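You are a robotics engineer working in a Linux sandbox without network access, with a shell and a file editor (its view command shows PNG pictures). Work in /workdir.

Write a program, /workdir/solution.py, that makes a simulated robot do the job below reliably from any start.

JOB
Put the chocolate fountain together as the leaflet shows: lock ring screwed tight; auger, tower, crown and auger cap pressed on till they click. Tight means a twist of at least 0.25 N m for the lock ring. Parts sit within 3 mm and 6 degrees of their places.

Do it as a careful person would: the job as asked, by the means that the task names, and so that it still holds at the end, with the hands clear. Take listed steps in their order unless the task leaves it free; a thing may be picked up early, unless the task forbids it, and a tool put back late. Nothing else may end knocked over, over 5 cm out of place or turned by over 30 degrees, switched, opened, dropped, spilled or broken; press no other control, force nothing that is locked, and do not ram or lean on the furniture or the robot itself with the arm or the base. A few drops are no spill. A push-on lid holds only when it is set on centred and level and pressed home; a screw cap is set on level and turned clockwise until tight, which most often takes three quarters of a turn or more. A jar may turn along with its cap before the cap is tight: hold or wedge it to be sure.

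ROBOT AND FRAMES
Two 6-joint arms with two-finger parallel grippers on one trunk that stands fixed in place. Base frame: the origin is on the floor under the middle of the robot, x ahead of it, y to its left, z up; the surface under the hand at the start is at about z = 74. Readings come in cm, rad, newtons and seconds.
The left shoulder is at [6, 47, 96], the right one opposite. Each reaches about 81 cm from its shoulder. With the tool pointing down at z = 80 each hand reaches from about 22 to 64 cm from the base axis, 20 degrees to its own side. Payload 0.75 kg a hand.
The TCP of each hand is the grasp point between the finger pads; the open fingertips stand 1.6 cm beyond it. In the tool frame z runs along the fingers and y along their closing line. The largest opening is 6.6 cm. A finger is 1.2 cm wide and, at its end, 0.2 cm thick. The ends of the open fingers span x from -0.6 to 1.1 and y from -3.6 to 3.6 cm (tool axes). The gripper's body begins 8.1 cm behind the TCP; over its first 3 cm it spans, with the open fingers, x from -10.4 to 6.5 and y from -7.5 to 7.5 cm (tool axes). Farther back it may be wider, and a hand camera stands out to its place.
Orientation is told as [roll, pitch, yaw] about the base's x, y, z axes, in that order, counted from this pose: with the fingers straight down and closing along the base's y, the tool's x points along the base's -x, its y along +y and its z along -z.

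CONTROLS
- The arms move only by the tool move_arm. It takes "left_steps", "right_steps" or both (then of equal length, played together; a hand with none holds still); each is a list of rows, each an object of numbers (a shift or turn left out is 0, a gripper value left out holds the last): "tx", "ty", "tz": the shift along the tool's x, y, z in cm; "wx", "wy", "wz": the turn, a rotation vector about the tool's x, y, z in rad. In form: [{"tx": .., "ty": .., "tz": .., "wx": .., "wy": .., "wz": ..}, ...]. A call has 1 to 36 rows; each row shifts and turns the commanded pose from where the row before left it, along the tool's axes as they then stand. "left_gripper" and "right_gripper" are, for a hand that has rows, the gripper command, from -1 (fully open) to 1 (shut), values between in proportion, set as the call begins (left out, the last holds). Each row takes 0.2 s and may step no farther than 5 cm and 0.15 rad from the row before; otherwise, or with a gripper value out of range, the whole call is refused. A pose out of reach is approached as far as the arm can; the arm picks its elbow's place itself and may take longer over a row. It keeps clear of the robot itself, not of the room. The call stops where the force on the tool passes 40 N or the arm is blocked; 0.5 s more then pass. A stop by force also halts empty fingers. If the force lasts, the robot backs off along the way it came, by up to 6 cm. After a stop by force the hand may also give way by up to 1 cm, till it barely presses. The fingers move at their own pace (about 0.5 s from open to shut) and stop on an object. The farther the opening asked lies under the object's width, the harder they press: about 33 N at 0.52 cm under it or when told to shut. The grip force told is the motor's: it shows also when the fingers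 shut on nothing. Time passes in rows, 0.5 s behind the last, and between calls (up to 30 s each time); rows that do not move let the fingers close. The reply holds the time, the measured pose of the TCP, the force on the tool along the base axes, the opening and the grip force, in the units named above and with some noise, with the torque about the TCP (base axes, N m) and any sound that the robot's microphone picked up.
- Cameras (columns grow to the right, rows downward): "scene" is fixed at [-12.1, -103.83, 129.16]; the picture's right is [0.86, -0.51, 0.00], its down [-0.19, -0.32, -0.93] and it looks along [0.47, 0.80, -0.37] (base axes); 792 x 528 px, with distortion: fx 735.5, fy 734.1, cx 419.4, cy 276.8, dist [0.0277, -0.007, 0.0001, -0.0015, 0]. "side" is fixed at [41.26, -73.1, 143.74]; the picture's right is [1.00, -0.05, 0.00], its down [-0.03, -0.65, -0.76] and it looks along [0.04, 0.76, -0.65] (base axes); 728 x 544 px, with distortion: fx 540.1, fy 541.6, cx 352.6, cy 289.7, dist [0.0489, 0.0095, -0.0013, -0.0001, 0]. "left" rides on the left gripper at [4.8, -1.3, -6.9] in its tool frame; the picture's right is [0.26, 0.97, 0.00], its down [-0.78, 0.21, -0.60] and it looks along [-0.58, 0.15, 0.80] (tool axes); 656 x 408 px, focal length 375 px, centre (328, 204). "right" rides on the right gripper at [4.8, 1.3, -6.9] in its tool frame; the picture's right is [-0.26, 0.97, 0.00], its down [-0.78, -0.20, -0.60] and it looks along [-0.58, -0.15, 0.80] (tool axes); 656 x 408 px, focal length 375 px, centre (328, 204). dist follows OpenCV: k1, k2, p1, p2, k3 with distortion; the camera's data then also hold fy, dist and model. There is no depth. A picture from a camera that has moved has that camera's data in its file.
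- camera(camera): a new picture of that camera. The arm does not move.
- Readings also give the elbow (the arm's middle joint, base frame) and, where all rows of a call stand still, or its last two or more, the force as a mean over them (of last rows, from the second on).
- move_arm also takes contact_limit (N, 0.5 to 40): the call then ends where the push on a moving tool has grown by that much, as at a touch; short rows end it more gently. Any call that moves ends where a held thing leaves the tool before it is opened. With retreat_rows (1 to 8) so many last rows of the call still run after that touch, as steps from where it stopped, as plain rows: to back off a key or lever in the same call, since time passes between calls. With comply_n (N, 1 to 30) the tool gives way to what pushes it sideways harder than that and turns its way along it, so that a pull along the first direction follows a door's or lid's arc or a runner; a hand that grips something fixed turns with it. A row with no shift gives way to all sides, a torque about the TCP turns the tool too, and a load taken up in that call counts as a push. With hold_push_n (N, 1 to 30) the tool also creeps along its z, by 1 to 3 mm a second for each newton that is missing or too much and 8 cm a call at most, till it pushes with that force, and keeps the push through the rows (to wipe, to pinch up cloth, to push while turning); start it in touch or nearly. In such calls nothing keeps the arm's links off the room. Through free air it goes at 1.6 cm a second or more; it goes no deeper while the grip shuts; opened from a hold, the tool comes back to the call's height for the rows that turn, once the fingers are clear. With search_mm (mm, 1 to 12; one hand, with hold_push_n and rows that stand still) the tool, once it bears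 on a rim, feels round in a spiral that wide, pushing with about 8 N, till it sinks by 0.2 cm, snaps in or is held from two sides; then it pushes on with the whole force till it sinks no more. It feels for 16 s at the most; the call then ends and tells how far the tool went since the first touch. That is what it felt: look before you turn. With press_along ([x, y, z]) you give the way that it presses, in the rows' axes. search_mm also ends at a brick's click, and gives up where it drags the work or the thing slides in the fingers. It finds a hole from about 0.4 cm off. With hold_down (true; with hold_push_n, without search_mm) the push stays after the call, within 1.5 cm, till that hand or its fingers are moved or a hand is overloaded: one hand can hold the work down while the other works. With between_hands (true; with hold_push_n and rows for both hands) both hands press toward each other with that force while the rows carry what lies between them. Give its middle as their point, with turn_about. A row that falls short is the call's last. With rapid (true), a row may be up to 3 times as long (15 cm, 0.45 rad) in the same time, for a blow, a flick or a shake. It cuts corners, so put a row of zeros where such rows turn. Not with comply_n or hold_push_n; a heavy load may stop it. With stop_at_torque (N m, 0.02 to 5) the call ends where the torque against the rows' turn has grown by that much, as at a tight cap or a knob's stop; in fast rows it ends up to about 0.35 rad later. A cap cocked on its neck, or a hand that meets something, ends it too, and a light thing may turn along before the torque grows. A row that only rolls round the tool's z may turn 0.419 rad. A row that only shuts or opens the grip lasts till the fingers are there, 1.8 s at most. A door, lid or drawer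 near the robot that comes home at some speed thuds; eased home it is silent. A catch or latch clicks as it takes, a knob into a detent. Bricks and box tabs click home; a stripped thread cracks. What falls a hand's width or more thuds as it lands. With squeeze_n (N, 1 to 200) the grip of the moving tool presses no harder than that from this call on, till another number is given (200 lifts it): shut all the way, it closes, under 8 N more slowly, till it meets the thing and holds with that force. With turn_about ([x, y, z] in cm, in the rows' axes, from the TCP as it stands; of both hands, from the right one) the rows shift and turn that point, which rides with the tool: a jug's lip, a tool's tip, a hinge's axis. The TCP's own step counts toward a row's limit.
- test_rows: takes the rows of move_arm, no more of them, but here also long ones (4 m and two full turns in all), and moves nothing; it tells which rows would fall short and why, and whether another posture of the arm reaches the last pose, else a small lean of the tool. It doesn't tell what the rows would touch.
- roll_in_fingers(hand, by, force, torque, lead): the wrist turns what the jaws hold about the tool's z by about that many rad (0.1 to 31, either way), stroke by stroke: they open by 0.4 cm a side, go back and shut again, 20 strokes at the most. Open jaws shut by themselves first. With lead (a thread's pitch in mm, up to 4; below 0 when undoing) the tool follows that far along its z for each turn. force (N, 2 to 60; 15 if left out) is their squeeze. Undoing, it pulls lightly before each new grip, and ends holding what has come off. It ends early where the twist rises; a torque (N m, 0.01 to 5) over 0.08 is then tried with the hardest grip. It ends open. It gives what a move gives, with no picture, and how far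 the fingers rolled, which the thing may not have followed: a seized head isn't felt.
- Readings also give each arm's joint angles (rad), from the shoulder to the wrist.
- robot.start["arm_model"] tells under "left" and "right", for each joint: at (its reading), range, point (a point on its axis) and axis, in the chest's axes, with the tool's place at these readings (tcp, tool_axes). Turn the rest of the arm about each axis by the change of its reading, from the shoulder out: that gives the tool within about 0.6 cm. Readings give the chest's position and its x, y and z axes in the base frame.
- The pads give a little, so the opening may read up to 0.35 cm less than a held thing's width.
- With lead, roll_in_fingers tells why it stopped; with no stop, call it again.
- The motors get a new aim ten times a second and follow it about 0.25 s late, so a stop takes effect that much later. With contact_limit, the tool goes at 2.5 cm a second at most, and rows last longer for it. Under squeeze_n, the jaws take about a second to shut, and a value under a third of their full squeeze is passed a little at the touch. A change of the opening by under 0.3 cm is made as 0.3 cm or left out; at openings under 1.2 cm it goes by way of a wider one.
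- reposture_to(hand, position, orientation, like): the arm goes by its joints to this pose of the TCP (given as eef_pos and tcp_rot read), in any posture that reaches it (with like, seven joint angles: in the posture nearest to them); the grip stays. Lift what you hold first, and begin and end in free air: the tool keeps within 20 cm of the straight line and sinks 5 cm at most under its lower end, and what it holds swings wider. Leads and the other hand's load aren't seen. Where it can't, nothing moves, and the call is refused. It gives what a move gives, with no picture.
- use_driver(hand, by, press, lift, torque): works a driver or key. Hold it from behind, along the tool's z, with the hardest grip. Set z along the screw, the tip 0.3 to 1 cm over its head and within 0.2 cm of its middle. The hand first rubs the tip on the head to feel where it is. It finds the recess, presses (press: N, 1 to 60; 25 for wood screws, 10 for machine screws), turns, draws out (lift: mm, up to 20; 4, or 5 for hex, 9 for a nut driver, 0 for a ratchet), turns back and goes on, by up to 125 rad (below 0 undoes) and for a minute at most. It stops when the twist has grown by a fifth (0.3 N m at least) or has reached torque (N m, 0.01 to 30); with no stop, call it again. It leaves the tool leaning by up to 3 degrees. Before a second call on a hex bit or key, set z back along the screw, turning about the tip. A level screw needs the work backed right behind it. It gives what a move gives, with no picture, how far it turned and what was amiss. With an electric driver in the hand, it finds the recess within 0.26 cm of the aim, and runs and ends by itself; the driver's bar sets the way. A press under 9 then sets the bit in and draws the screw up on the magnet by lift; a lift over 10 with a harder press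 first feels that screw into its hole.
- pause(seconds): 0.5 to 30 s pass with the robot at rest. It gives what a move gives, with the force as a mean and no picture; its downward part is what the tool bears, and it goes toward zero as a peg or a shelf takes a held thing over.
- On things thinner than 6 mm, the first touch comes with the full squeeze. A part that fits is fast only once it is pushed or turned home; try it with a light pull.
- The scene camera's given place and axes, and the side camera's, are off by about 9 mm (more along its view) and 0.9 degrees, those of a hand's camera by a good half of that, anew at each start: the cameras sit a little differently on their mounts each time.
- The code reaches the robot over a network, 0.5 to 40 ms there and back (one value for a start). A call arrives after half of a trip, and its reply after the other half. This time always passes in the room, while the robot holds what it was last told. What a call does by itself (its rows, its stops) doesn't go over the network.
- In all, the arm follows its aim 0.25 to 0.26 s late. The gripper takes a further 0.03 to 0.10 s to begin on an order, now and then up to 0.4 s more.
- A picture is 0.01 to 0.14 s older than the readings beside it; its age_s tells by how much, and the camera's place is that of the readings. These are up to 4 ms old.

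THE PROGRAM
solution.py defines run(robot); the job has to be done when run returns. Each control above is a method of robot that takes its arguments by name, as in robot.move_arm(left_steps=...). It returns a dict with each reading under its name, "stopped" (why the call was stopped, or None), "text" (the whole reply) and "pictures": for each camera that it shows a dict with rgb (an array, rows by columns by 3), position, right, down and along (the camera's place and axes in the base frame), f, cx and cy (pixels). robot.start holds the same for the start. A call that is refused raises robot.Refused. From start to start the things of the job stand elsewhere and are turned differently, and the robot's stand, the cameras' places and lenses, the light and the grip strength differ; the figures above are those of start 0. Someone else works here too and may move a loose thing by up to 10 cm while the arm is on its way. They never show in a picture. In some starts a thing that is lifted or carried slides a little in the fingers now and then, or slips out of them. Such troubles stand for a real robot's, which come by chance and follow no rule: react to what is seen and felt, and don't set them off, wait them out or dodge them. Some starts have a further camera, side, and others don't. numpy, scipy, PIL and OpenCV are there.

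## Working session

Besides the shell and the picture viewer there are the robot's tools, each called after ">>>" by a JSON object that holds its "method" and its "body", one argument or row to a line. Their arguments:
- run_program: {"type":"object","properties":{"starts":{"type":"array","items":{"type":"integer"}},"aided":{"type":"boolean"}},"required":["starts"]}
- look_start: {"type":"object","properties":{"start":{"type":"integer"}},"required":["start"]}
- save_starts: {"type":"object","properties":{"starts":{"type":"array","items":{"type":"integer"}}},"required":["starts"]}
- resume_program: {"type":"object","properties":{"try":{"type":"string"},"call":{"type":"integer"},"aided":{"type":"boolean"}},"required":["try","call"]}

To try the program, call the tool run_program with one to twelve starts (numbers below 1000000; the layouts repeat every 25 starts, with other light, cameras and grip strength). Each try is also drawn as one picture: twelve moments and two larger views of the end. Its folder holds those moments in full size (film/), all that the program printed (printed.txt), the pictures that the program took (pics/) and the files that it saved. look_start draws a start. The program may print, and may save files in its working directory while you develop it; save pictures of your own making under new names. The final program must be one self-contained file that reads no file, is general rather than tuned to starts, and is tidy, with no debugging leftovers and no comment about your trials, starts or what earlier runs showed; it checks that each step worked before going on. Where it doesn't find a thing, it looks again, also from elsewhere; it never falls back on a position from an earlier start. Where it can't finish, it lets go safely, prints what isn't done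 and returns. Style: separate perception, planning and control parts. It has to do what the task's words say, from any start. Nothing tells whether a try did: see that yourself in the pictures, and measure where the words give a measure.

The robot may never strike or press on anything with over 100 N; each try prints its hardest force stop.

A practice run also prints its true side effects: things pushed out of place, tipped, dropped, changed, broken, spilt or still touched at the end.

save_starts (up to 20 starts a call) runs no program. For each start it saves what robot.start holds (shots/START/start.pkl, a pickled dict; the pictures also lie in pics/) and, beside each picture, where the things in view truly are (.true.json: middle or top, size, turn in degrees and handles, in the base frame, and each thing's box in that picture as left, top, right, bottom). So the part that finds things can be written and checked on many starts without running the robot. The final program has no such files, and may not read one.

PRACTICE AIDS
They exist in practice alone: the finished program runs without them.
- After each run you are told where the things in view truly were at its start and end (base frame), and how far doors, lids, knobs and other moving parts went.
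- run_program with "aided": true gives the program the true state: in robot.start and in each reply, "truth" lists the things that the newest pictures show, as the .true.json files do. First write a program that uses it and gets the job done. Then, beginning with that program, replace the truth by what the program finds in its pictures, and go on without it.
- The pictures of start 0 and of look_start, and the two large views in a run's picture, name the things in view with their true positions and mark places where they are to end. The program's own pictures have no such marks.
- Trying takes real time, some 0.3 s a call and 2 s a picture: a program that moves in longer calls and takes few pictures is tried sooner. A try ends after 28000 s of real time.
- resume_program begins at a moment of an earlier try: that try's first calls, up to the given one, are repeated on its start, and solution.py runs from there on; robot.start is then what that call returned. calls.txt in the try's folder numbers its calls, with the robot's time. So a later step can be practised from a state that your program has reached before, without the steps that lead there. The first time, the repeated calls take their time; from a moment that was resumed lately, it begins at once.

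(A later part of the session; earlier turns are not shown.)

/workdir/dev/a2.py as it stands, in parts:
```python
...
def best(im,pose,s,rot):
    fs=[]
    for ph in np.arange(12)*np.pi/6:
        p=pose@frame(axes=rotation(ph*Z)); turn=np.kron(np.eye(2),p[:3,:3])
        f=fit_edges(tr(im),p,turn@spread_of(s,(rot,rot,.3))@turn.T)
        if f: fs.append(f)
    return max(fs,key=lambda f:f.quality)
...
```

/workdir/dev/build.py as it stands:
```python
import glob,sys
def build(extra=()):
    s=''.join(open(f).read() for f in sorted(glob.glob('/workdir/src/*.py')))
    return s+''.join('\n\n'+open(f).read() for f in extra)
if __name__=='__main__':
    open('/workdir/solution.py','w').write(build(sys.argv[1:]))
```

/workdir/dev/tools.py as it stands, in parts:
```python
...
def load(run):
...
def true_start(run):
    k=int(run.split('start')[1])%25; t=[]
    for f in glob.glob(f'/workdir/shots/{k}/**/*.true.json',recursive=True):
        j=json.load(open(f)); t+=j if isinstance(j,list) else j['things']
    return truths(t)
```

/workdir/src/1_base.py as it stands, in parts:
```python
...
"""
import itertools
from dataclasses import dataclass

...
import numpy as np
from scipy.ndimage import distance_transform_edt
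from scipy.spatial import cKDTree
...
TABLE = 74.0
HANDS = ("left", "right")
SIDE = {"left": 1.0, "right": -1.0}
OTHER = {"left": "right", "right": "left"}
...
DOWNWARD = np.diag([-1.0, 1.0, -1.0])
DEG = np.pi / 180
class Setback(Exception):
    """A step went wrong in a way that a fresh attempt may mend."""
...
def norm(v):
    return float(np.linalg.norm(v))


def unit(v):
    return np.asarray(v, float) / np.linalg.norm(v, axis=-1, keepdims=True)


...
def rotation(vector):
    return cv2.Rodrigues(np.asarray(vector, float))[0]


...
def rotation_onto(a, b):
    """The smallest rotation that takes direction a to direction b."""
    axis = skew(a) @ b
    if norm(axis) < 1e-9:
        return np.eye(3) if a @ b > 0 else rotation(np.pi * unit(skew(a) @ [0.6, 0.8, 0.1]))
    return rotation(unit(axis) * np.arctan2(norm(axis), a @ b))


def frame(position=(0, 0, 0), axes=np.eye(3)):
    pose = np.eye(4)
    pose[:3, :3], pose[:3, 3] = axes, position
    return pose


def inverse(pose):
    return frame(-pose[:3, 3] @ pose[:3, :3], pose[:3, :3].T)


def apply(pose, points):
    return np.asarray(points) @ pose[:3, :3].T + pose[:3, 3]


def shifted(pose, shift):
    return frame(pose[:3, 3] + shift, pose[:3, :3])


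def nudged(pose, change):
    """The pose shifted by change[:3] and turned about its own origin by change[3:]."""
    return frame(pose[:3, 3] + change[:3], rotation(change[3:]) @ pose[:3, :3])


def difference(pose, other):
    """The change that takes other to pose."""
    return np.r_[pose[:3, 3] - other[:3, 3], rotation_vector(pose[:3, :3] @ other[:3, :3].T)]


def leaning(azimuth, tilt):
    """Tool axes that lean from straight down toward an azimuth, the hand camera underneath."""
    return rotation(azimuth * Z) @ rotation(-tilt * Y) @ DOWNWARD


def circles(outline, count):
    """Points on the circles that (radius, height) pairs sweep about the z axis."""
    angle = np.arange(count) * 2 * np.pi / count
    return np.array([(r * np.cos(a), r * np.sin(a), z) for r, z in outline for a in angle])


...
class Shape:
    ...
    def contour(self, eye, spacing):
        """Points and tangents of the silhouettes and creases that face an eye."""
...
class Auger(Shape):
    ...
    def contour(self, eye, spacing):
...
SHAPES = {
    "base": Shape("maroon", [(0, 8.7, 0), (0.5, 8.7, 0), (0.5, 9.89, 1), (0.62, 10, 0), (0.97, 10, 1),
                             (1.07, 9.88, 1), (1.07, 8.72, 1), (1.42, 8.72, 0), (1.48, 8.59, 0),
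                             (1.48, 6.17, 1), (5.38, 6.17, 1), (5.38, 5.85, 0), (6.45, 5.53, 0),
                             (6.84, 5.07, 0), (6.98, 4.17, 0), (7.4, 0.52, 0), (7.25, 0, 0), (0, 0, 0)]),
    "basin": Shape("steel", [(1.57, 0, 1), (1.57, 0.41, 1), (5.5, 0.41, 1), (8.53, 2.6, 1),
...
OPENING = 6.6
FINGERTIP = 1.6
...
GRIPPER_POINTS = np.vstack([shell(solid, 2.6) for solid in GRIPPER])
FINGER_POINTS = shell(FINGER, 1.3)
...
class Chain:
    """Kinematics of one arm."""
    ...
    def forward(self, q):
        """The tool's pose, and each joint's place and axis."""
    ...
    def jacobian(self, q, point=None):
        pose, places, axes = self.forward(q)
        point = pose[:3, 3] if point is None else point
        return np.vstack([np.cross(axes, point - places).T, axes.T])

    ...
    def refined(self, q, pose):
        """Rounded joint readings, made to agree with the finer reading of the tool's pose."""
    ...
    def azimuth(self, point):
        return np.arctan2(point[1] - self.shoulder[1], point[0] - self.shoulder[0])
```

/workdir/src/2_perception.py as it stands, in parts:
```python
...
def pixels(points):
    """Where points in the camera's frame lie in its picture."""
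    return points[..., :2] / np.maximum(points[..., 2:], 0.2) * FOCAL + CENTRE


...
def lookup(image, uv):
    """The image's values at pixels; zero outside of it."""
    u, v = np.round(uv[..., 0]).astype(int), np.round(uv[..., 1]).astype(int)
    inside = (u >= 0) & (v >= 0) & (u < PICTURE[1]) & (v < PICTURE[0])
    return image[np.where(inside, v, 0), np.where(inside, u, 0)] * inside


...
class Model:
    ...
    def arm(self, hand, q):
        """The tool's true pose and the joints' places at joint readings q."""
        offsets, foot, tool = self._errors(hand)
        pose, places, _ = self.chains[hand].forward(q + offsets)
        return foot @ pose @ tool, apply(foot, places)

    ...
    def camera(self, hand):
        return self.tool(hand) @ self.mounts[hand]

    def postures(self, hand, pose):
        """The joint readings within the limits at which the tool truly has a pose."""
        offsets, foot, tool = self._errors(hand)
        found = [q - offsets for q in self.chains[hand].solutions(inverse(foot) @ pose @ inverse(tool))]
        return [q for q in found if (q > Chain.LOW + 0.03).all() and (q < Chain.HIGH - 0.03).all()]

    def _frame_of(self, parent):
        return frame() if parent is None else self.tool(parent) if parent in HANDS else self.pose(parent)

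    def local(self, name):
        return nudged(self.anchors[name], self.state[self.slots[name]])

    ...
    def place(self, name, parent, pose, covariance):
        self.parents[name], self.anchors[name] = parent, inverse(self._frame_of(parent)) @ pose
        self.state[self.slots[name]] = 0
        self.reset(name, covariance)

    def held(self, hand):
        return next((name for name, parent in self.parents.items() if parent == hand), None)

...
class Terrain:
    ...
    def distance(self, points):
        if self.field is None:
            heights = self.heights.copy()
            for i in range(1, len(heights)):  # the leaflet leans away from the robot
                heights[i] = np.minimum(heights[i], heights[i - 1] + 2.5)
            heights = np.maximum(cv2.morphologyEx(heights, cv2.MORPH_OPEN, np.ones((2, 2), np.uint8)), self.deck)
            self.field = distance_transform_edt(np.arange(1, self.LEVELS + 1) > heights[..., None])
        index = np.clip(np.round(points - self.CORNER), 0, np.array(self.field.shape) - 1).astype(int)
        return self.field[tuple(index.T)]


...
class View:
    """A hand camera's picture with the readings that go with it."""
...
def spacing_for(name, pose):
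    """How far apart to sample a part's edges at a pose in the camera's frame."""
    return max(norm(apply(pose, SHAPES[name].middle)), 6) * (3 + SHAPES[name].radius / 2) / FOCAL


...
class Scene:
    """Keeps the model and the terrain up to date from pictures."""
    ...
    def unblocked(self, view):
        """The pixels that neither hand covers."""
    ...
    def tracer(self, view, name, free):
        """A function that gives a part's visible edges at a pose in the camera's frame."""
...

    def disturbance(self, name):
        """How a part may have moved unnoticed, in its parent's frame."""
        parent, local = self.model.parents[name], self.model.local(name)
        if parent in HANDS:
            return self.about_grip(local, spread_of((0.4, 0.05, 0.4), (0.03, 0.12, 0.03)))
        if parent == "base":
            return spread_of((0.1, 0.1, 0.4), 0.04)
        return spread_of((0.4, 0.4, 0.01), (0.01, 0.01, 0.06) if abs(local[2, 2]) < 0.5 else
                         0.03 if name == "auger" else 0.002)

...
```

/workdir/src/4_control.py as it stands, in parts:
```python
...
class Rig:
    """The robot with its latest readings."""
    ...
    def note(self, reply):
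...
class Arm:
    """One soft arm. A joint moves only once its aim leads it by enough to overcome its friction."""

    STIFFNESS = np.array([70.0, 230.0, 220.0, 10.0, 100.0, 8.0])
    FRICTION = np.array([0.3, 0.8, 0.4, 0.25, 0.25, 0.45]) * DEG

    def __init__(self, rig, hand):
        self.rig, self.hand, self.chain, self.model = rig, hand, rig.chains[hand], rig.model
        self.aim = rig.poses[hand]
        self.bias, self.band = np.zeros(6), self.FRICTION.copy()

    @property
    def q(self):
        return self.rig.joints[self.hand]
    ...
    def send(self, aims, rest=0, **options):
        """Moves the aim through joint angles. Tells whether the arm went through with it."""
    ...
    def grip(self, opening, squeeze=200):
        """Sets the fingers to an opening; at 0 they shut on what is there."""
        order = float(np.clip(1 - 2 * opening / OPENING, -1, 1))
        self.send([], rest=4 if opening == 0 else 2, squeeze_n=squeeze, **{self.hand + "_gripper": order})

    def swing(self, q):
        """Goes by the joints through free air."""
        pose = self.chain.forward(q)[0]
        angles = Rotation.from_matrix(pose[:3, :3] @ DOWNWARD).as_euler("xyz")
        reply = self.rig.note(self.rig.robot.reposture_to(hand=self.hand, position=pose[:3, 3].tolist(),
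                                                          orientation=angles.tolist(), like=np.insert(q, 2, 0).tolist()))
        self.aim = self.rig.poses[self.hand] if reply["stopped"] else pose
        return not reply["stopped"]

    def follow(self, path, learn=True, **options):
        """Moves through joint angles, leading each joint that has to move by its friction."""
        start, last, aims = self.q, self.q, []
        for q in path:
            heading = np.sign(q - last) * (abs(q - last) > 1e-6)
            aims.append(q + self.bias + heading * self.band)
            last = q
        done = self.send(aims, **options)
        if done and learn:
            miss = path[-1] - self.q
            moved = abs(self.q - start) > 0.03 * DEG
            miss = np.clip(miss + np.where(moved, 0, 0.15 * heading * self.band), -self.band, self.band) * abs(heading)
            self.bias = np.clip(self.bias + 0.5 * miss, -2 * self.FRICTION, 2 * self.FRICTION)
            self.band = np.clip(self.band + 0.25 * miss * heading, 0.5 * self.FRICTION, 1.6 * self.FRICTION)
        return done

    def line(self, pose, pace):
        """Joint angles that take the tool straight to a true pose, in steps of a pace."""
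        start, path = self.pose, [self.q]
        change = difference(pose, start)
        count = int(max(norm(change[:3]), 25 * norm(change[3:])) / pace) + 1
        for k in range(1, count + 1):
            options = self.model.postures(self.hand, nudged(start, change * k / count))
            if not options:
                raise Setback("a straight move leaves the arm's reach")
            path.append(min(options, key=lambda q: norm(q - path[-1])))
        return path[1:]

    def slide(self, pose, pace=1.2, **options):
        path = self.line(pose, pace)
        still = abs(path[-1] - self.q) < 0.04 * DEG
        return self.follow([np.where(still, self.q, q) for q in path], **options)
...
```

View /workdir/dev/v.png

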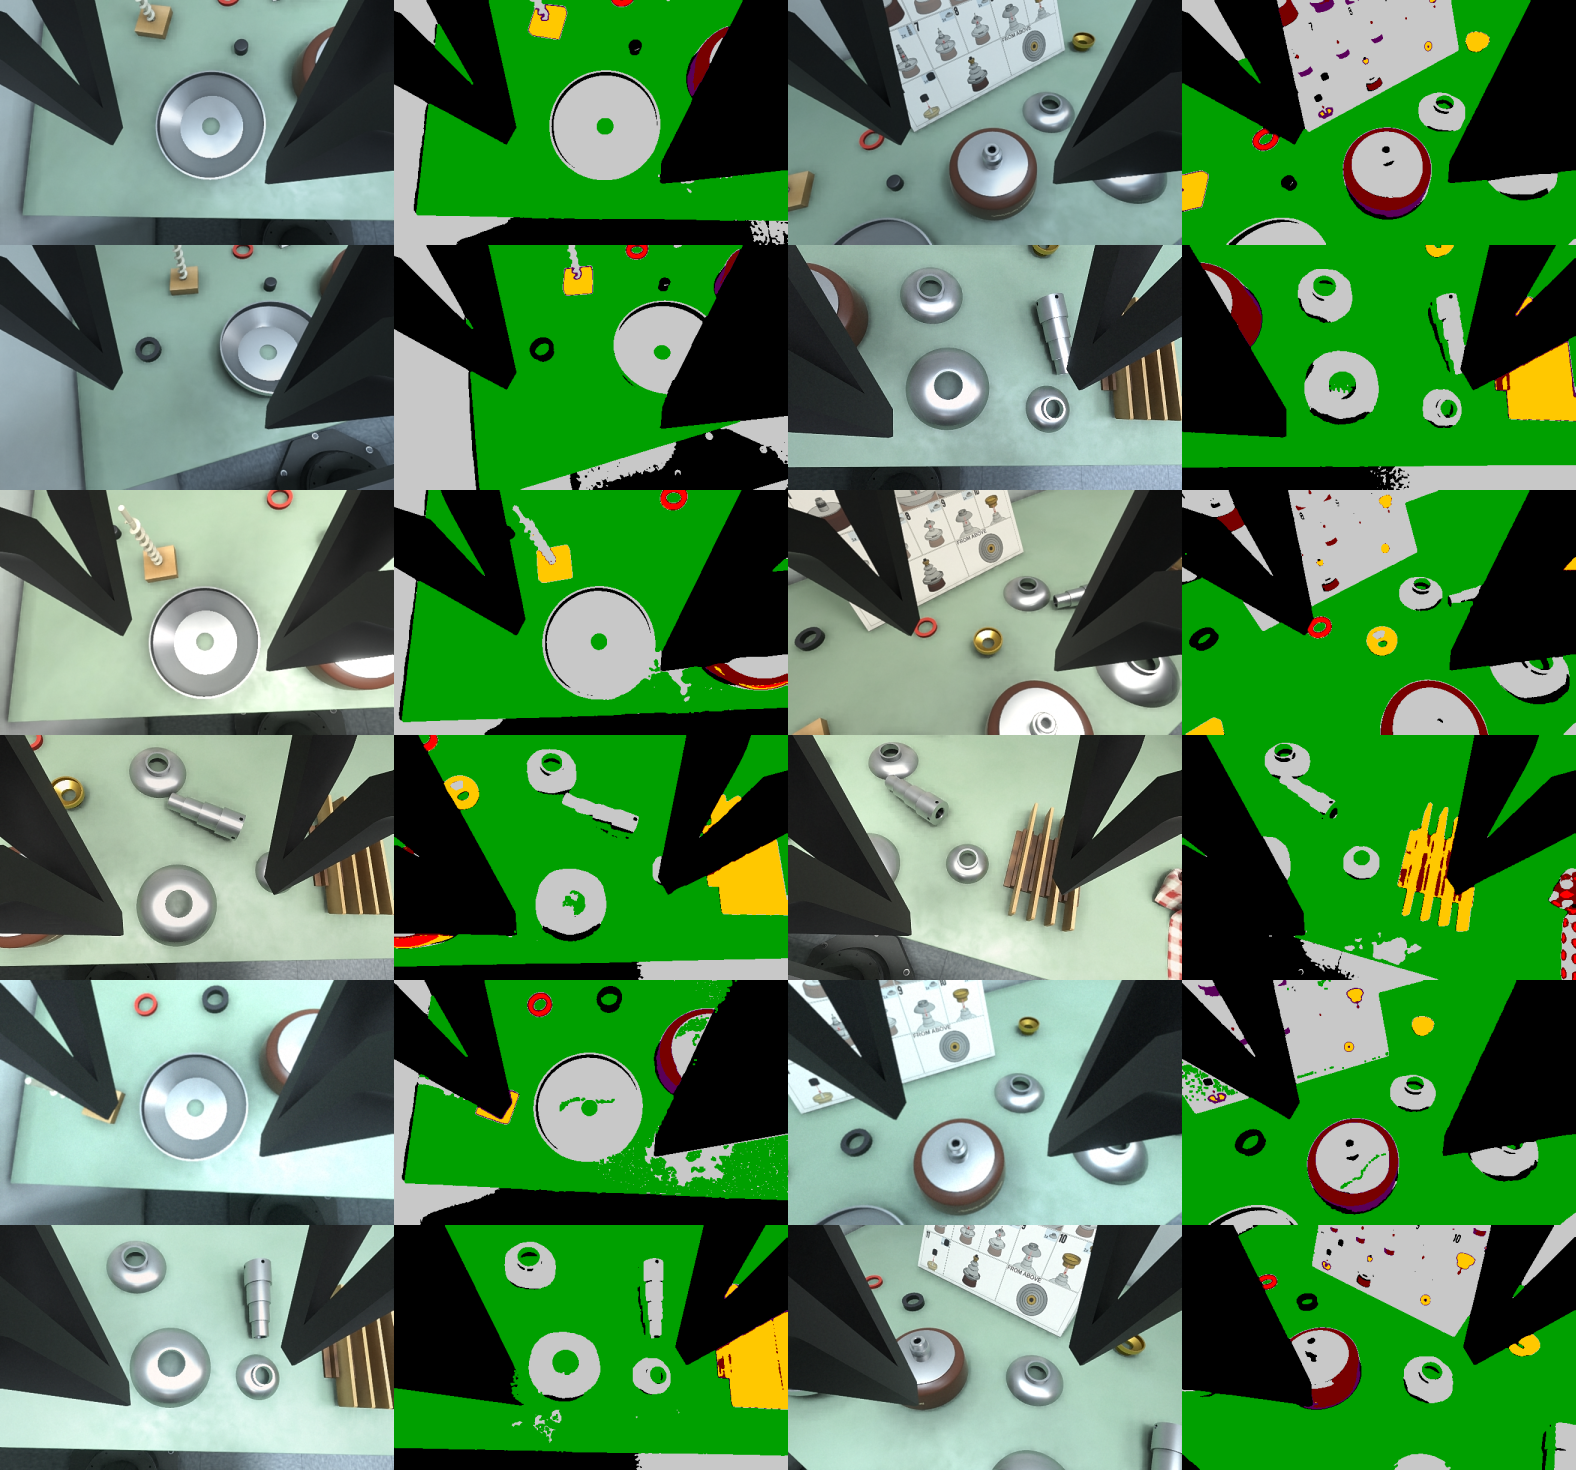

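```bash
cd /workdir/dev; cat > ov3.py <<'EOF'
from tools import *
st=pickle.load(open('/workdir/shots/0/start.pkl','rb'))
chains={h:Chain(h,st) for h in HANDS}; sc=Scene(chains); m=sc.model
home={h:m.postures(h,frame([28,40*SIDE[h],106],leaning(-30*SIDE[h]*DEG,-15*DEG)))[0] for h in HANDS}
cells=np.mgrid[28:80:3,-58:61:3].reshape(2,-1).T; cells=cells[~((cells[:,0]>64)&(cells[:,1]>-24)&(cells[:,1]<12))]
ring=circles([(4.5,TABLE+1)],8); big=circles([(9,TABLE+2),(3,TABLE+10)],8)
bc=np.mgrid[32:57:3,-5:48:3].reshape(2,-1).T; bc=bc[(bc[:,0]<44)|(bc[:,1]<17)]
C=[]
for h in HANDS:
  for x in range(26,56,4):
    for y in range(4,52,5):
      for da in (-30,0,30):
        for t in (-28,-18,-8,2):
          y_=y*SIDE[h]; a=round((np.degrees(chains[h].azimuth([x,y_]))+da)/5)*5
          qs=m.postures(h,frame([x,y_,106],leaning(a*DEG,t*DEG)))
          if not qs or qs[0][2]<42*DEG or qs[0][4]>118*DEG: continue
          m.joints=dict(home); m.joints[h]=qs[0]; free=sc.unblocked(View(h,None,None,{k:6.6 for k in HANDS})); ic=inverse(m.camera(h))
          def cov(c,r,dmax):
              p=apply(ic,np.c_[c,0*c[:,0]][:,None]+r); return lookup(free,pixels(p)).all(1)&(np.linalg.norm(p.mean(1),axis=1)<dmax)
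          C.append((h,(x,y_,a,t),np.r_[cov(cells,ring,52),cov(bc,big,55)]))
A=np.array([c[2] for c in C]); w=np.r_[np.ones(len(cells)),2*np.ones(len(bc))]; print(len(C))
def val(n): return (w*(np.minimum(n,1)+.3*np.minimum(n,2))).sum(-1)
for K in (6,7):
  rng=np.random.default_rng(0); best=None
  idx={h:np.array([i for i,c in enumerate(C) if c[0]==h]) for h in HANDS}
  for rep in range(6):
    S=[rng.choice(idx[h]) for h in HANDS for _ in range(K)]
    for it in range(6):
        for k in range(2*K):
            n=A[S].sum(0)-A[S[k]]; I=idx[HANDS[k//K]]; S[k]=I[val(n+A[I]).argmax()]
    if best is None or val(A[S].sum(0))>best[0]: best=(val(A[S].sum(0)),list(S))
  S=best[1]; n=A[S].sum(0); print(K,[(tuple(int(v) for v in C[i][1])) for i in S],(n[:len(cells)]>0).mean(),(n[len(cells):]>0).mean())
  print('uncovered',cells[n[:len(cells)]==0].tolist()[:60],bc[n[len(cells):]==0].tolist())
EOF
time python ov3.py
```

```text
1108
6 [(50, 49, -25, -18), (42, 19, -70, -8), (30, 44, -35, -28), (26, 34, -35, -8), (50, 29, -50, -8), (26, 29, -70, -8), (50, -49, 25, -18), (30, -14, 25, -18), (30, -14, 85, -8), (30, -34, 60, -28), (50, -34, 45, -8), (30, -49, 25, -18)] 0.9621212121212122 0.9821428571428571
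uncovered [[28, 38], [34, 59], [46, 53], [61, -7], [61, 59], [64, -58], [64, -4], [64, 59], [67, -58], [67, 59], [70, -58], [70, 59], [73, -58], [73, 59], [76, 26], [76, 29], [76, 59], [79, -34], [79, 14], [79, 17], [79, 26], [79, 29], [79, 32], [79, 35], [79, 59]] [[32, 37], [32, 40]]
7 [(30, 34, -60, -28), (54, 34, -45, 2), (30, 44, -35, -28), (50, 44, 25, -18), (26, 34, -65, -8), (50, 34, -15, -8), (42, 24, -65, -18), (50, -49, 25, -18), (30, -19, 80, -8), (46, -29, -5, -18), (30, -39, -10, -18), (30, -24, 15, -18), (46, -19, 65, 2), (26, -9, 30, -8)] 0.9818181818181818 1.0
uncovered [[28, -58], [31, -58], [64, -58], [67, -58], [70, -58], [73, -58], [79, -34], [79, -31], [79, -28], [79, -25], [79, 14], [79, 59]] []
real	0m8.330s
user	0m5.606s
sys	0m2.720s
```

```bash
cd /workdir; python - <<'EOF'
s=open('src/2_perception.py').read()
s=s.replace('''    def _frame_of(self, parent):''','''    def miss(self, hand, q, rider, goal):
        """How far a frame that rides on the tool is from a goal, and how the joints move it, in the goal's axes."""
        pose, back = self.arm(hand, q)[0] @ rider, np.kron(np.eye(2), goal[:3, :3].T)
        slopes = self.chains[hand].jacobian(q + self.state[self.slots[hand][:6]], pose[:3, 3])
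        return back @ difference(goal, pose), back @ slopes

    def reach(self, hand, q, rider, goal, roll=None):
        """Joint readings near q that put the rider on the goal, or None.

        The parts are round, so the turn about the goal's z gives way where it would swing the forearm's roll.
        """
        weights = 1 / np.array([0.01, 0.01, 0.01, 0.001, 0.001, 0.06])
        roll, firmness = (q[3], 6) if roll is None else (roll, 2)
        for _ in range(10):
            error, slopes = self.miss(hand, q, rider, goal)
            step = np.linalg.lstsq(np.vstack([slopes * weights[:, None], firmness * np.eye(6)[3]]),
                                   np.r_[error * weights, firmness * (roll - q[3])], rcond=None)[0]
            q = q + step * min(1.0, 0.4 / (norm(step) + 1e-9))
            if norm(step) < 0.004:
                return q if (q > Chain.LOW + 0.03).all() and (q < Chain.HIGH - 0.03).all() else None
        return None

    def line(self, hand, q, rider, goal, pace):
        """Joint readings that take the rider straight to the goal in steps of a pace, or None."""
        start, path = self.arm(hand, q)[0] @ rider, [q]
        change = difference(goal, start)
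        count = int(max(norm(change[:3]), 20 * norm(change[3:])) / pace) + 1
        for k in range(1, count + 1):
            path.append(self.reach(hand, path[-1], rider, nudged(start, change * k / count)))
            if path[-1] is None:
                return None
        return path[1:]

    def _frame_of(self, parent):''')
s=s.replace('''            heights = np.maximum(cv2.morphologyEx(heights, cv2.MORPH_OPEN, np.ones((2, 2), np.uint8)), self.deck)
''','''            heights = np.maximum(grey_opening(grey_closing(heights, 4), 3), self.deck)
''')
s=s.replace('''    def disturbance(self, name):''','''    def outlook(self, hand, q, widths, names):
        """The shares of some parts' edges that a hand's camera would see at joint readings q."""
        joints = self.model.joints
        self.model.joints = {**joints, hand: q}
        view = View(hand, None, self.model.joints, widths)
        free, shares = self.unblocked(view), []
        for name in names:
            pose = inverse(self.model.camera(hand)) @ self.model.pose(name)
            whole = len(SHAPES[name].contour(inverse(pose)[:3, 3], spacing_for(name, pose))[0])
            shares.append(len(next(self.tracer(view, name, free)(pose))[1]) / whole)
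        self.model.joints = joints
        return np.array(shares)

    def disturbance(self, name):''')
open('src/2_perception.py','w').write(s)
s=open('src/1_base.py').read()
s=s.replace("from scipy.ndimage import distance_transform_edt","from scipy.ndimage import distance_transform_edt, grey_closing, grey_opening")
s=s.replace("import itertools\n","import heapq\nimport itertools\n")
open('src/1_base.py','w').write(s)
EOF
cat > src/3_planning.py <<'EOF'


# ======================================================================================
# Planning
# ======================================================================================

@dataclass(frozen=True)
class Hold:
    """Where the pads take a part: how high, how far beside its axis, how wide it is there, and how deep."""
    height: float
    width: float
    depth: float
    aside: float = 0.0

    def tool(self, tilt):
        """The tool's pose in the part's frame."""
        return frame([0, self.aside, self.height], leaning(0, tilt)) @ frame([-0.32, 0, self.depth - FINGERTIP])

    @property
    def opening(self):
        return min(self.width + 1.8, OPENING)


@dataclass(frozen=True)
class Step:
    """A step of the leaflet. Gates are the tight spots on the way down, as (part, height on it, play)."""
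    name: str
    finish: str
    gates: tuple
    host: str
    seat: float
    holds: tuple
    tilts: tuple
    squeeze: float = 200


STEPS = [
    Step("basin", "rest", (("base", 8.72, 0.12),), "base", 6.17,
         (Hold(3.4, 0.27, 0.6, 8.665), Hold(3.4, 0.27, 0.6, -8.665)), (0, 10, 20, 30)),
    Step("sealing ring", "rest", (("base", 8.72, 0.14),), "base", 6.58,
         (Hold(0.55, 4.54, 0.3),), (0, 8, 16, 24, 30), squeeze=4),
    Step("lock ring", "screw", (("base", 8.72, 0.08),), "base", 7.38,
         (Hold(0.9, 4.92, 0.5),), (0, 8, 16, 24, 30, 35)),
    Step("auger", "click", (("base", 10.0, 0.15),), "base", 8.7,
         (Hold(15.5, 0.76, 0.6),), (15, 30, 45, 60, 75)),
    Step("tower", "click", (("auger", 14.3, 0.18), ("base", 10.0, 0.12)), "base", 8.72,
         (Hold(5.9, 4.16, 1.1), Hold(9.1, 3.52, 1.1)), (45, 55, 65, 75, 90, 105, -60, -75, -90)),
    Step("large tier", "rest", (("tower", 5.41, 0.06),), "tower", 1.93,
         (Hold(3.1, 5.02, 0.5),), (45, 50, 55, 60)),
    Step("medium tier", "rest", (("tower", 9.1, 0.06),), "tower", 5.81,
         (Hold(2.7, 4.38, 0.5),), (35, 40, 45, 50, 55)),
    Step("small tier", "rest", (("tower", 12.13, 0.05),), "tower", 9.47,
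         (Hold(2.33, 3.72, 0.5),), (20, 30, 40, 45, 50)),
    Step("crown", "click", (("tower", 13.48, 0.07),), "tower", 12.54,
         (Hold(2.15, 5.36, 0.7),), (10, 20, 30, 40, 45, 50)),
    Step("auger cap", "click", (("auger", 16.6, 0.06),), "auger", 15.3,
         (Hold(1.15, 2.42, 0.55),), (10, 20, 30, 40, 45)),
]

OVERVIEWS = {"left": [(30, 44, -35, -28), (50, 44, 25, -18), (50, 34, -15, -8), (54, 34, -45, 2),
                      (42, 24, -65, -18), (26, 34, -65, -8), (30, 34, -60, -28)],
             "right": [(30, -39, -10, -18), (50, -49, 25, -18), (46, -29, -5, -18), (46, -19, 65, 2),
                       (26, -9, 30, -8), (30, -19, 80, -8), (30, -24, 15, -18)]}
HOME = {"left": (28, 40, -30, -15), "right": (28, -40, 30, -15)}
STANDOFF, LIFT, HEADROOM = 6.0, 5.0, 3.0


@dataclass
class Transfer:
    """How a hand takes a part and brings it over the fountain."""
    cost: float
    hand: str
    hold: Hold
    tilt: float
    spin: float
    approach: np.ndarray
    arrival: np.ndarray


def spun(pose, angle):
    return pose @ frame(axes=rotation(angle * Z))


def backed(tool, distance):
    return shifted(tool, -distance * tool[:3, 2])


class Room:
    """What one arm has to keep clear of."""

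    FOREARM, THICKNESS = np.linspace(0, 1, 9)[:, None], 3.8

    def __init__(self, scene, hand, others=(), without=()):
        """others are the postures that the other arm is reckoned with."""
        model = scene.model
        self.model, self.terrain, self.hand = model, scene.terrain, hand
        self.parts = {name: inverse(model.pose(name)) for name, parent in model.parents.items()
                      if parent not in HANDS and name not in without}
        clouds, load = [], model.held(OTHER[hand])
        for q in others:
            tool, forearm = self.limbs(OTHER[hand], q)
            clouds += [apply(tool, GRIPPER_POINTS), apply(tool, self.fingers(OPENING))]
            clouds += [forearm + 0.7 * self.THICKNESS * way for way in np.vstack([np.eye(3), -np.eye(3)])]
            if load:
                clouds.append(apply(tool @ model.local(load), SHAPES[load].surface))
        self.other = cKDTree(np.vstack(clouds)) if clouds else None

    @staticmethod
    def fingers(width):
        return np.vstack([FINGER_POINTS * [1, side, 1] + side * Y * width / 2 for side in (1, -1)])

    def limbs(self, hand, q):
        tool, places = self.model.arm(hand, q)
        return tool, places[4] + self.FOREARM * (places[2] - places[4])

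    def distance(self, points, but=(), table=True):
        least = self.terrain.distance(points).min()
        if table:
            least = min(least, points[:, 2].min() - TABLE)
        for name, back in self.parts.items():
            if name not in but:
                least = min(least, SHAPES[name].distance(apply(back, points)).min())
        if self.other:
            least = min(least, self.other.query(points, distance_upper_bound=9)[0].min() - 1.5)
        return least

    def body(self, q):
        """How far the gripper's body and the forearm are from anything."""
        tool, forearm = self.limbs(self.hand, q)
        return min(self.distance(apply(tool, GRIPPER_POINTS)), self.distance(forearm) - self.THICKNESS)

    def clearance(self, q, width):
        """How far the arm, its fingers and what they hold are from anything."""
        points, load = self.fingers(width), self.model.held(self.hand)
        if load:
            points = np.vstack([points, apply(self.model.local(load), SHAPES[load].surface)])
        return min(self.body(q), self.distance(apply(self.model.arm(self.hand, q)[0], points)))


class Planner:
    """Chooses postures and paths from what the scene holds."""

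    def __init__(self, scene):
        self.scene, self.model = scene, scene.model

    def overhead(self, hand, spot):
        x, y, azimuth, tilt = spot
        return self.posture(hand, frame(), frame([x, y, TABLE + 32], leaning(azimuth * DEG, tilt * DEG)))

    def posture(self, hand, rider, goal):
        """A posture with little roll of the forearm that puts the rider on the goal, or None."""
        options = self.model.postures(hand, goal @ inverse(rider))
        if not options:
            return None
        q = min(options, key=lambda q: abs(q[3]))
        return q if abs(q[4]) > 25 * DEG else self.model.reach(hand, q, rider, goal, roll=0.0)

    @staticmethod
    def strain(q):
        """A cost for postures that are stretched out or near the joints' limits."""
        spare = np.minimum(q - Chain.LOW, Chain.HIGH - q)
        return (max(0.0, 50 * DEG - q[2]) / (20 * DEG)) ** 2 + (np.maximum(0, 1 - spare / (12 * DEG)) ** 2).sum() * 2

    @staticmethod
    def tightness(clearance, least, ample):
        return np.inf if clearance < least else 3 * max(0.0, (ample - clearance) / (ample - least)) ** 2

    def top(self, name):
        """The height above the base's foot that a part has to clear."""
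        return max(self.model.pose(other)[2, 3] - TABLE + SHAPES[other].height
                   for other, parent in self.model.parents.items()
                   if other != name and "base" in (other, parent))

    def picks(self, step, hand, hold, tilt, room):
        """The ways to take a part where it is, as (cost, spin about its axis, approach posture)."""
        pose, grasp = self.model.pose(step.name), hold.tool(tilt)
        spins = np.arange(24) * 15 * DEG
        if abs(pose[2, 2]) < 0.5:
            spins = np.arctan2(pose[2, 1], pose[2, 0]) + np.array([0, np.pi])
        for spin in spins:
            goal = spun(pose, spin)
            q = self.posture(hand, inverse(grasp), goal)
            if q is None:
                continue
            tool = self.model.arm(hand, q)[0]
            away = self.model.line(hand, q, frame(), backed(tool, STANDOFF), STANDOFF)
            lifted = self.model.line(hand, q, frame(), shifted(tool, Z * LIFT), LIFT)
            if away and lifted:
                tips = min(room.distance(apply(backed(tool, back), room.fingers(hold.opening)), [step.name], False)
                           for back in (0, STANDOFF / 2))
                cost = (self.strain(q) + self.strain(away[-1]) + self.tightness(tips, 0.2, 1.5)
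                        + self.tightness(min(room.body(q), room.body(away[-1]) - 1), 0.3, 2.5))
                yield cost + 0.1 * q[3] ** 2 + 0.05 * q[5] ** 2, spin, away[-1]

    def arrivals(self, step, hand, rider, opening, room):
        """The ways to lower a part that rides on the tool into its seat, as (cost, posture over the fountain)."""
        base = self.model.pose("base")
        seat = frame([*base[:2, 3], self.model.pose(step.host)[2, 3] + step.seat])
        entry = frame([*base[:2, 3], TABLE + self.top(step.name) + HEADROOM])
        for spin in self.model.chains[hand].azimuth(base[:3, 3]) + np.arange(-18, 18) * 10 * DEG:
            q = self.posture(hand, rider, spun(seat, spin))
            if q is None:
                continue
            tool = self.model.arm(hand, q)[0]
            up = self.model.line(hand, q, rider, shifted(tool @ rider, entry[:3, 3] - seat[:3, 3]), 7)
            away = self.model.line(hand, q, frame(), backed(tool, STANDOFF), STANDOFF)
            if up and away:
                twist = np.cross(tool[:3, 2], Z) @ self.model.chains[hand].forward(q)[2][3]
                tips = room.distance(apply(tool, room.fingers(opening)), ["basin"])
                yield (max(self.strain(q), self.strain(up[-1])) + self.tightness(tips, 0.0, 0.3)
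                       + self.tightness(min(room.body(p) for p in [q] + up), 0.3, 2.0)
                       + (12 if step.finish == "click" else 3) * twist ** 2 + 0.05 * q[5] ** 2), up[-1]

    def transfers(self, step):
        """The ways to take a part from where it is to its seat, the best first."""
        found = []
        for hand in HANDS:
            room, free = Room(self.scene, hand), Room(self.scene, hand, without=[step.name])
            for hold, tilt in itertools.product(step.holds, np.radians(step.tilts)):
                pick = min(self.picks(step, hand, hold, tilt, room), key=lambda item: item[0], default=(np.inf,))
                if pick[0] < np.inf:
                    cost, arrival = min(self.arrivals(step, hand, inverse(hold.tool(tilt)), hold.opening, free),
                                        key=lambda item: item[0], default=(np.inf, None))
                    found.append(Transfer(pick[0] + cost, hand, hold, tilt, *pick[1:], arrival))
        return sorted((way for way in found if way.cost < np.inf), key=lambda way: way.cost)

    def viewpoints(self, hand, target, distance, elevations, room):
        """Postures from which a hand's camera has a point between its fingers, as (cost, posture, bearing)."""
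        found, radial = [], self.model.chains[hand].azimuth(target)
        for turn, elevation, farther in itertools.product(range(-90, 91, 15), elevations, (0, 6)):
            seen = np.array([4.8, 0, -6.9]) + (distance + farther) * np.array([-np.sin(28 * DEG), 0, np.cos(28 * DEG)])
            axes = leaning(radial + turn * DEG, (62 - elevation) * DEG)
            q = self.posture(hand, frame(seen), frame(target, axes))
            if q is not None:
                cost = (self.strain(q) + self.tightness(room.clearance(q, OPENING), 2.5, 4.5) / 3
                        + 0.05 * farther + 0.1 * (turn * DEG) ** 2 + 0.05 * q[3] ** 2)
                found.append((cost, q, radial + turn * DEG))
        return sorted((item for item in found if item[0] < np.inf), key=lambda item: item[0])

    def route(self, hand, start, goal, width, room):
        """The postures to swing through on the shortest clear way from start to goal, or None."""
        def travel(a, b):
            return float(abs(a - b) @ [60, 60, 45, 15, 25, 10])

        def is_clear(a, b):
            for u in np.linspace(0, 1, int(travel(a, b) / 2.5) + 2)[1:-1]:
                q = a + u * (b - a)
                if room.clearance(q, width) < min(2.5, *(gap + 0.05 * travel(q, end) for end, gap in ends)):
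                    return False
            return True

        ends = [(q, room.clearance(q, width) - 0.3) for q in (start, goal)]
        nodes = [start, goal, self.overhead(hand, HOME[hand])]
        for q in (start, goal):
            tool = self.model.arm(hand, q)[0]
            inward = unit((self.model.chains[hand].shoulder - tool[:3, 3]) * [1, 1, 0])
            for up, back in ((6, 0), (14, 0), (24, 0), (4, 8), (12, 12), (24, 12), (32, 20)):
                nodes.append(self.model.reach(hand, q, frame(), shifted(tool, up * Z + back * inward)))
        nodes += [np.r_[a[:3], b[3:]] for a, b in itertools.product(nodes[3:], (start, goal)) if a is not None]
        nodes = nodes[:2] + [q for q in nodes[2:] if q is not None and room.clearance(q, width) > 2.5]
        queue, reached = [(0.0, 0.0, (0,))], set()
        while queue:
            _, gone, path = heapq.heappop(queue)
            if path[-1] in reached or (len(path) > 1 and not is_clear(nodes[path[-2]], nodes[path[-1]])):
                continue
            if path[-1] == 1:
                return [nodes[i] for i in path[1:]]
            reached.add(path[-1])
            for i in set(range(len(nodes))) - reached:
                further = gone + travel(nodes[path[-1]], nodes[i]) + 10
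                heapq.heappush(queue, (further + travel(nodes[i], goal), further, path + (i,)))
        return None
EOF
python - <<'EOF'
s=open('/workdir/src/4_control.py').read()
a=s.index('    def swing(self, q):')
s=s[:a]+'''    def swing(self, q):
        """Goes by the joints through free air."""
        heading = np.clip((q - self.q) / DEG, -1, 1)
        aim = np.clip(q + self.bias + heading * self.band, Chain.LOW + 0.01, Chain.HIGH - 0.01)
        pose = self.chain.forward(aim)[0]
        angles = Rotation.from_matrix(pose[:3, :3] @ DOWNWARD).as_euler("xyz")
        reply = self.rig.note(self.rig.robot.reposture_to(hand=self.hand, position=pose[:3, 3].tolist(),
                                                          orientation=angles.tolist(), like=np.insert(aim, 2, 0).tolist()))
        self.aim = self.rig.poses[self.hand] if reply["stopped"] else pose
        if not reply["stopped"]:
            self.learn(q - self.q, heading * (abs(heading) == 1))
        return not reply["stopped"]

    def learn(self, miss, heading):
        """Corrects each joint's sag and friction by how far it has missed its goal in free air."""
        miss = np.clip(miss, -self.band, self.band) * abs(heading)
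        self.bias = np.clip(self.bias + 0.6 * miss, self.SAG - 2 * self.FRICTION, self.SAG + 2 * self.FRICTION)
        self.band = np.clip(self.band + 0.25 * miss * heading, 0.5 * self.FRICTION, 1.6 * self.FRICTION)

    def follow(self, path, free=True, **options):
        """Moves through joint angles, leading each joint that has to move by its friction."""
        start, last, aims = self.q, self.q, []
        for q in path:
            heading = np.sign(q - last) * (abs(q - last) > 1e-6)
            aims.append(q + self.bias + heading * self.band)
            last = q
        done = self.send(aims, **options)
        if done and free:
            stuck = abs(self.q - start) < 0.02 * DEG
            self.learn(path[-1] - self.q + 0.15 * stuck * heading * self.band, heading)
        return done

    def slide(self, rider, goal, pace=1.2, **options):
        """Takes a frame that rides on the tool straight to a goal."""
        path = self.model.line(self.hand, self.q, rider, goal, pace)
        if path is None:
            raise Setback("a straight move leaves the arm's reach")
        still = abs(path[-1] - self.q) < 0.04 * DEG
        return self.follow([np.where(still, self.q, q) for q in path], **options)

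    def settle(self, rider, goal, across, along, turn=0.6 * DEG, tries=10):
        """Brings the rider onto the goal's z axis within tolerances, moving as few joints as will do."""
        tolerance = np.array([across, across, along, turn, turn])
        for _ in range(tries):
            error, slopes = self.model.miss(self.hand, self.q, rider, upright_on(goal, self.pose @ rider))
            error, slopes = error[:5] / tolerance, slopes[:5] / tolerance[:, None]
            if max(norm(error[:2]), abs(error[2]), norm(error[3:])) < 1:
                return True
            scatter = np.linalg.norm(slopes, axis=0) * self.FRICTION * 0.12
            choices = []
            for used in list(itertools.product((0, 1), repeat=6))[1:]:
                levers = slopes * used
                moves = np.linalg.solve(levers.T @ levers + 100 * np.eye(6), levers.T @ error)
                choices.append((norm(levers @ moves - error) ** 2 + (scatter ** 2 + 0.05) @ used
                                + 100 * moves @ moves, moves))
            if not self.follow([self.q + min(choices, key=lambda choice: choice[0])[1]]):
                return False
        return False

    def push(self, force, point, rows=4):
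        """Bears on what the tool touches with a force (N, base axes) at a point of the tool."""
        torque = self.chain.jacobian(self.q, apply(self.pose, point))[:3].T @ force / 100
        lead = torque / self.STIFFNESS
        return self.blend(self.q + self.bias + lead + self.band * np.tanh(2 * lead / self.band), rows)

    def relax(self):
        """Takes the aim back to where the arm is, so that it bears on nothing."""
        return self.blend(self.q + self.bias, 3)

    def blend(self, aim, rows):
        last = self.chain.refined(self.q, self.aim)
        return self.send([last + (aim - last) * (k + 1) / rows for k in range(rows)])
'''
s=s.replace('''    FRICTION = np.array([0.3, 0.8, 0.4, 0.25, 0.25, 0.45]) * DEG
''','''    FRICTION = np.array([0.28, 0.72, 0.52, 0.22, 0.18, 0.38]) * DEG
    SAG = np.array([0, -0.9, -0.6, 0, 0.1, 0]) * DEG
''').replace("self.bias, self.band = np.zeros(6), self.FRICTION.copy()","self.bias, self.band = self.SAG, self.FRICTION")
s=s.replace("rest=4 if opening == 0 else 2","rest=1")
open('/workdir/src/4_control.py','w').write(s)
s=open('/workdir/src/1_base.py').read()
s=s.replace('''def leaning(''','''def upright_on(goal, pose):
    """The goal, turned about its own z axis so as to be nearest to a pose."""
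    return frame(goal[:3, 3], rotation_onto(pose[:3, 2], goal[:3, 2]) @ pose[:3, :3])


def leaning(''')
open('/workdir/src/1_base.py','w').write(s)
EOF
cd dev; cat > p1.py <<'EOF'
from tools import *
# planner on the true layouts, with a made-up terrain
def scene_of(k):
    st=pickle.load(open(f'/workdir/shots/{k}/start.pkl','rb')); rig=Rig(type('R',(),{'start':st})()); sc=rig.scene
    for n,p in true_start(f'start{k}').items(): sc.model.place(n,None,p,np.eye(6)*1e-4)
    x,y=np.moveaxis(sc.terrain.cells,2,0); sc.terrain.heights=np.where((y>63.5)|(x>89)|((x>64)&(y>-26)&(y<14)),50.,np.where((abs(x-43.5)<11)&(y<-44.5)&(y>-57),6.,0.))
    return rig
if __name__=='__main__':
  for k in map(int,sys.argv[1:]):
    rig=scene_of(k); m=rig.model; P=Planner(rig.scene); b=m.pose('base')[:3,3]; print('start',k,'base',b[:2],'%.0f %.0f'%tuple(norm((b-c.shoulder)[:2]) for c in rig.chains.values()))
    for step in STEPS:
        t=time.time(); W=P.transfers(step)
        if W: w=W[0]; print('  %-12s %5.1f %s t=%3.0f h=%.1f'%(step.name,w.cost,w.hand[0],np.degrees(w.tilt),w.hold.height),np.degrees(w.approach).round(),np.degrees(w.arrival).round(),len(W),'%.1fs'%(time.time()-t))
        else: print('  NONE',step.name,m.pose(step.name)[:3,3])
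        m.place(step.name,'base',frame([*b[:2],m.pose(step.host)[2,3]+step.seat]),np.eye(6)*1e-4)
EOF
python p1.py 0 1 2
```

```text
start 0 base [46.5  5. ] 58 66
  basin          0.0 l t= 10 h=3.4 [ 44.  11. 121.   0.  38.  -1.] [54. 42. 55.  0. 73. -2.] 8 2.0s
  sealing ring   0.5 l t= 24 h=0.6 [24. 48. 67. -6. 42. 13.] [46. 34. 76.  0. 46. -0.] 3 0.5s
  lock ring      0.0 l t= 16 h=0.9 [ -2.  16. 121.   1.  27.  -3.] [46. 39. 64.  0. 61.  0.] 6 1.6s
  auger          0.0 l t= 30 h=15.5 [ 9. 17. 91.  5. 42. -9.] [46. 25. 64.  0. 61.  0.] 5 0.8s
  tower          0.7 r t=-75 h=5.9 [ 18.  16. 122.  -3.  22.   7.] [ 52.  23.  83.  39.  -1. 141.] 9 1.0s
  large tier     0.2 r t= 55 h=3.1 [ 21.  23. 138. -67. -45.  22.] [52. 27. 67.  0. 31.  0.] 8 1.6s
  medium tier    0.0 r t= 50 h=2.7 [ 39.  31. 113.  24. -15. -18.] [52. 30. 61. -0. 39.  0.] 5 0.8s
  small tier     0.3 r t= 40 h=2.3 [ -3.   5. 154. -89. -35.  33.] [52. 38. 43.  0. 59. -0.] 3 0.9s
  crown          0.0 r t= 45 h=2.1 [ 14.  35. 102.  -1.  -2.   0.] [52. 33. 54.  0. 48. -0.] 3 0.6s
  auger cap      0.1 l t= 30 h=1.1 [ 24.  30. 103.  29.  21. -45.] [46. 25. 63. -0. 62. -0.] 4 0.9s
start 1 base [34.7  3.9] 52 58
  basin          0.0 l t=  0 h=3.4 [ 48.  15. 115.   0.  51.   3.] [66. 34. 67.  0. 78. -0.] 8 2.4s
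  sealing ring   3.1 l t= 30 h=0.6 [34. 50. 64. -4. 36.  7.] [ 56.  20. 102.   0.  28.   0.] 1 0.2s
  lock ring      2.1 l t= 30 h=0.9 [13. 53. 58.  1. 39. -2.] [ 56.  20. 101.  -0.  29.   0.] 2 0.3s
  auger          0.0 l t= 15 h=15.5 [17. 12. 94. -1. 60.  2.] [56. 22. 66. -0. 78.  0.] 5 1.2s
  tower          0.2 r t= 75 h=9.1 [ 43.  30.  98. -27.  46. -97.] [61.  8. 98.  0. -0. -0.] 10 1.9s
  large tier     0.3 r t= 55 h=3.1 [ 14.  24. 134. -91. -53.  26.] [61. 12. 90.  0. 23. -0.] 4 1.2s
  medium tier    0.0 r t= 50 h=2.7 [ 33.  35. 104.  10. -10.  -8.] [61. 14. 86. -0. 31.  0.] 5 0.9s
  small tier     0.0 r t= 45 h=2.3 [ 36.   9. 155.  49. -34. -16.] [61. 16. 81. -0. 38.  0.] 5 1.2s
  crown          0.7 r t= 45 h=2.1 [ 33.  53.  64.  53.  48. -89.] [61. 16. 81. -0. 38.  0.] 8 1.4s
  auger cap      0.0 l t= 10 h=1.1 [ 5. 38. 80. -1. 52.  5.] [56. 26. 56. -0. 88.  0.] 5 1.2s
start 2 base [50.9  5.9] 61 69
  basin          0.0 l t= 10 h=3.4 [ 24.  -5. 143.   2.  32.  -8.] [ 50.  45.  49.   2.  76. -13.] 8 1.8s
  sealing ring   0.0 l t= 16 h=0.6 [18. 41. 76. -1. 47.  4.] [42. 46. 53.  0. 66. -0.] 4 0.8s
  lock ring      0.1 l t= 16 h=0.9 [ 25.  28. 100. -16.  41.  51.] [42. 46. 52.  0. 66. -0.] 5 1.3s
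  auger          0.0 l t= 30 h=15.5 [  9.  -1. 116.  -8.  36.  14.] [42. 32. 54. -0. 65.  0.] 4 1.0s
  tower          0.2 r t= 65 h=9.1 [ 21.  40.  83. -38.  45. -99.] [50. 32. 54.  0. 29. -0.] 12 1.3s
  large tier     0.5 r t= 55 h=3.1 [  21.   46.   85.   40.   91. -144.] [50. 36. 53. -0. 37.  0.] 8 1.5s
  medium tier    0.1 r t= 50 h=2.7 [ 29.  23. 132.  -1. -24.   1.] [50. 39. 44. -0. 47.  0.] 3 0.8s
  small tier     0.5 r t= 50 h=2.3 [ 51.  39.  97. -29.  87. 154.] [50. 39. 45. -0. 46.  0.] 2 0.9s
  crown          0.0 l t= 30 h=2.1 [ 55.  21. 116.  10.  13. -14.] [42. 32. 49. -0. 69.  0.] 6 1.7s
  auger cap      0.0 l t= 40 h=1.1 [ 33.  23. 125.  13.  -8. -11.] [42. 24. 68.  0. 48. -0.] 4 0.9s
```

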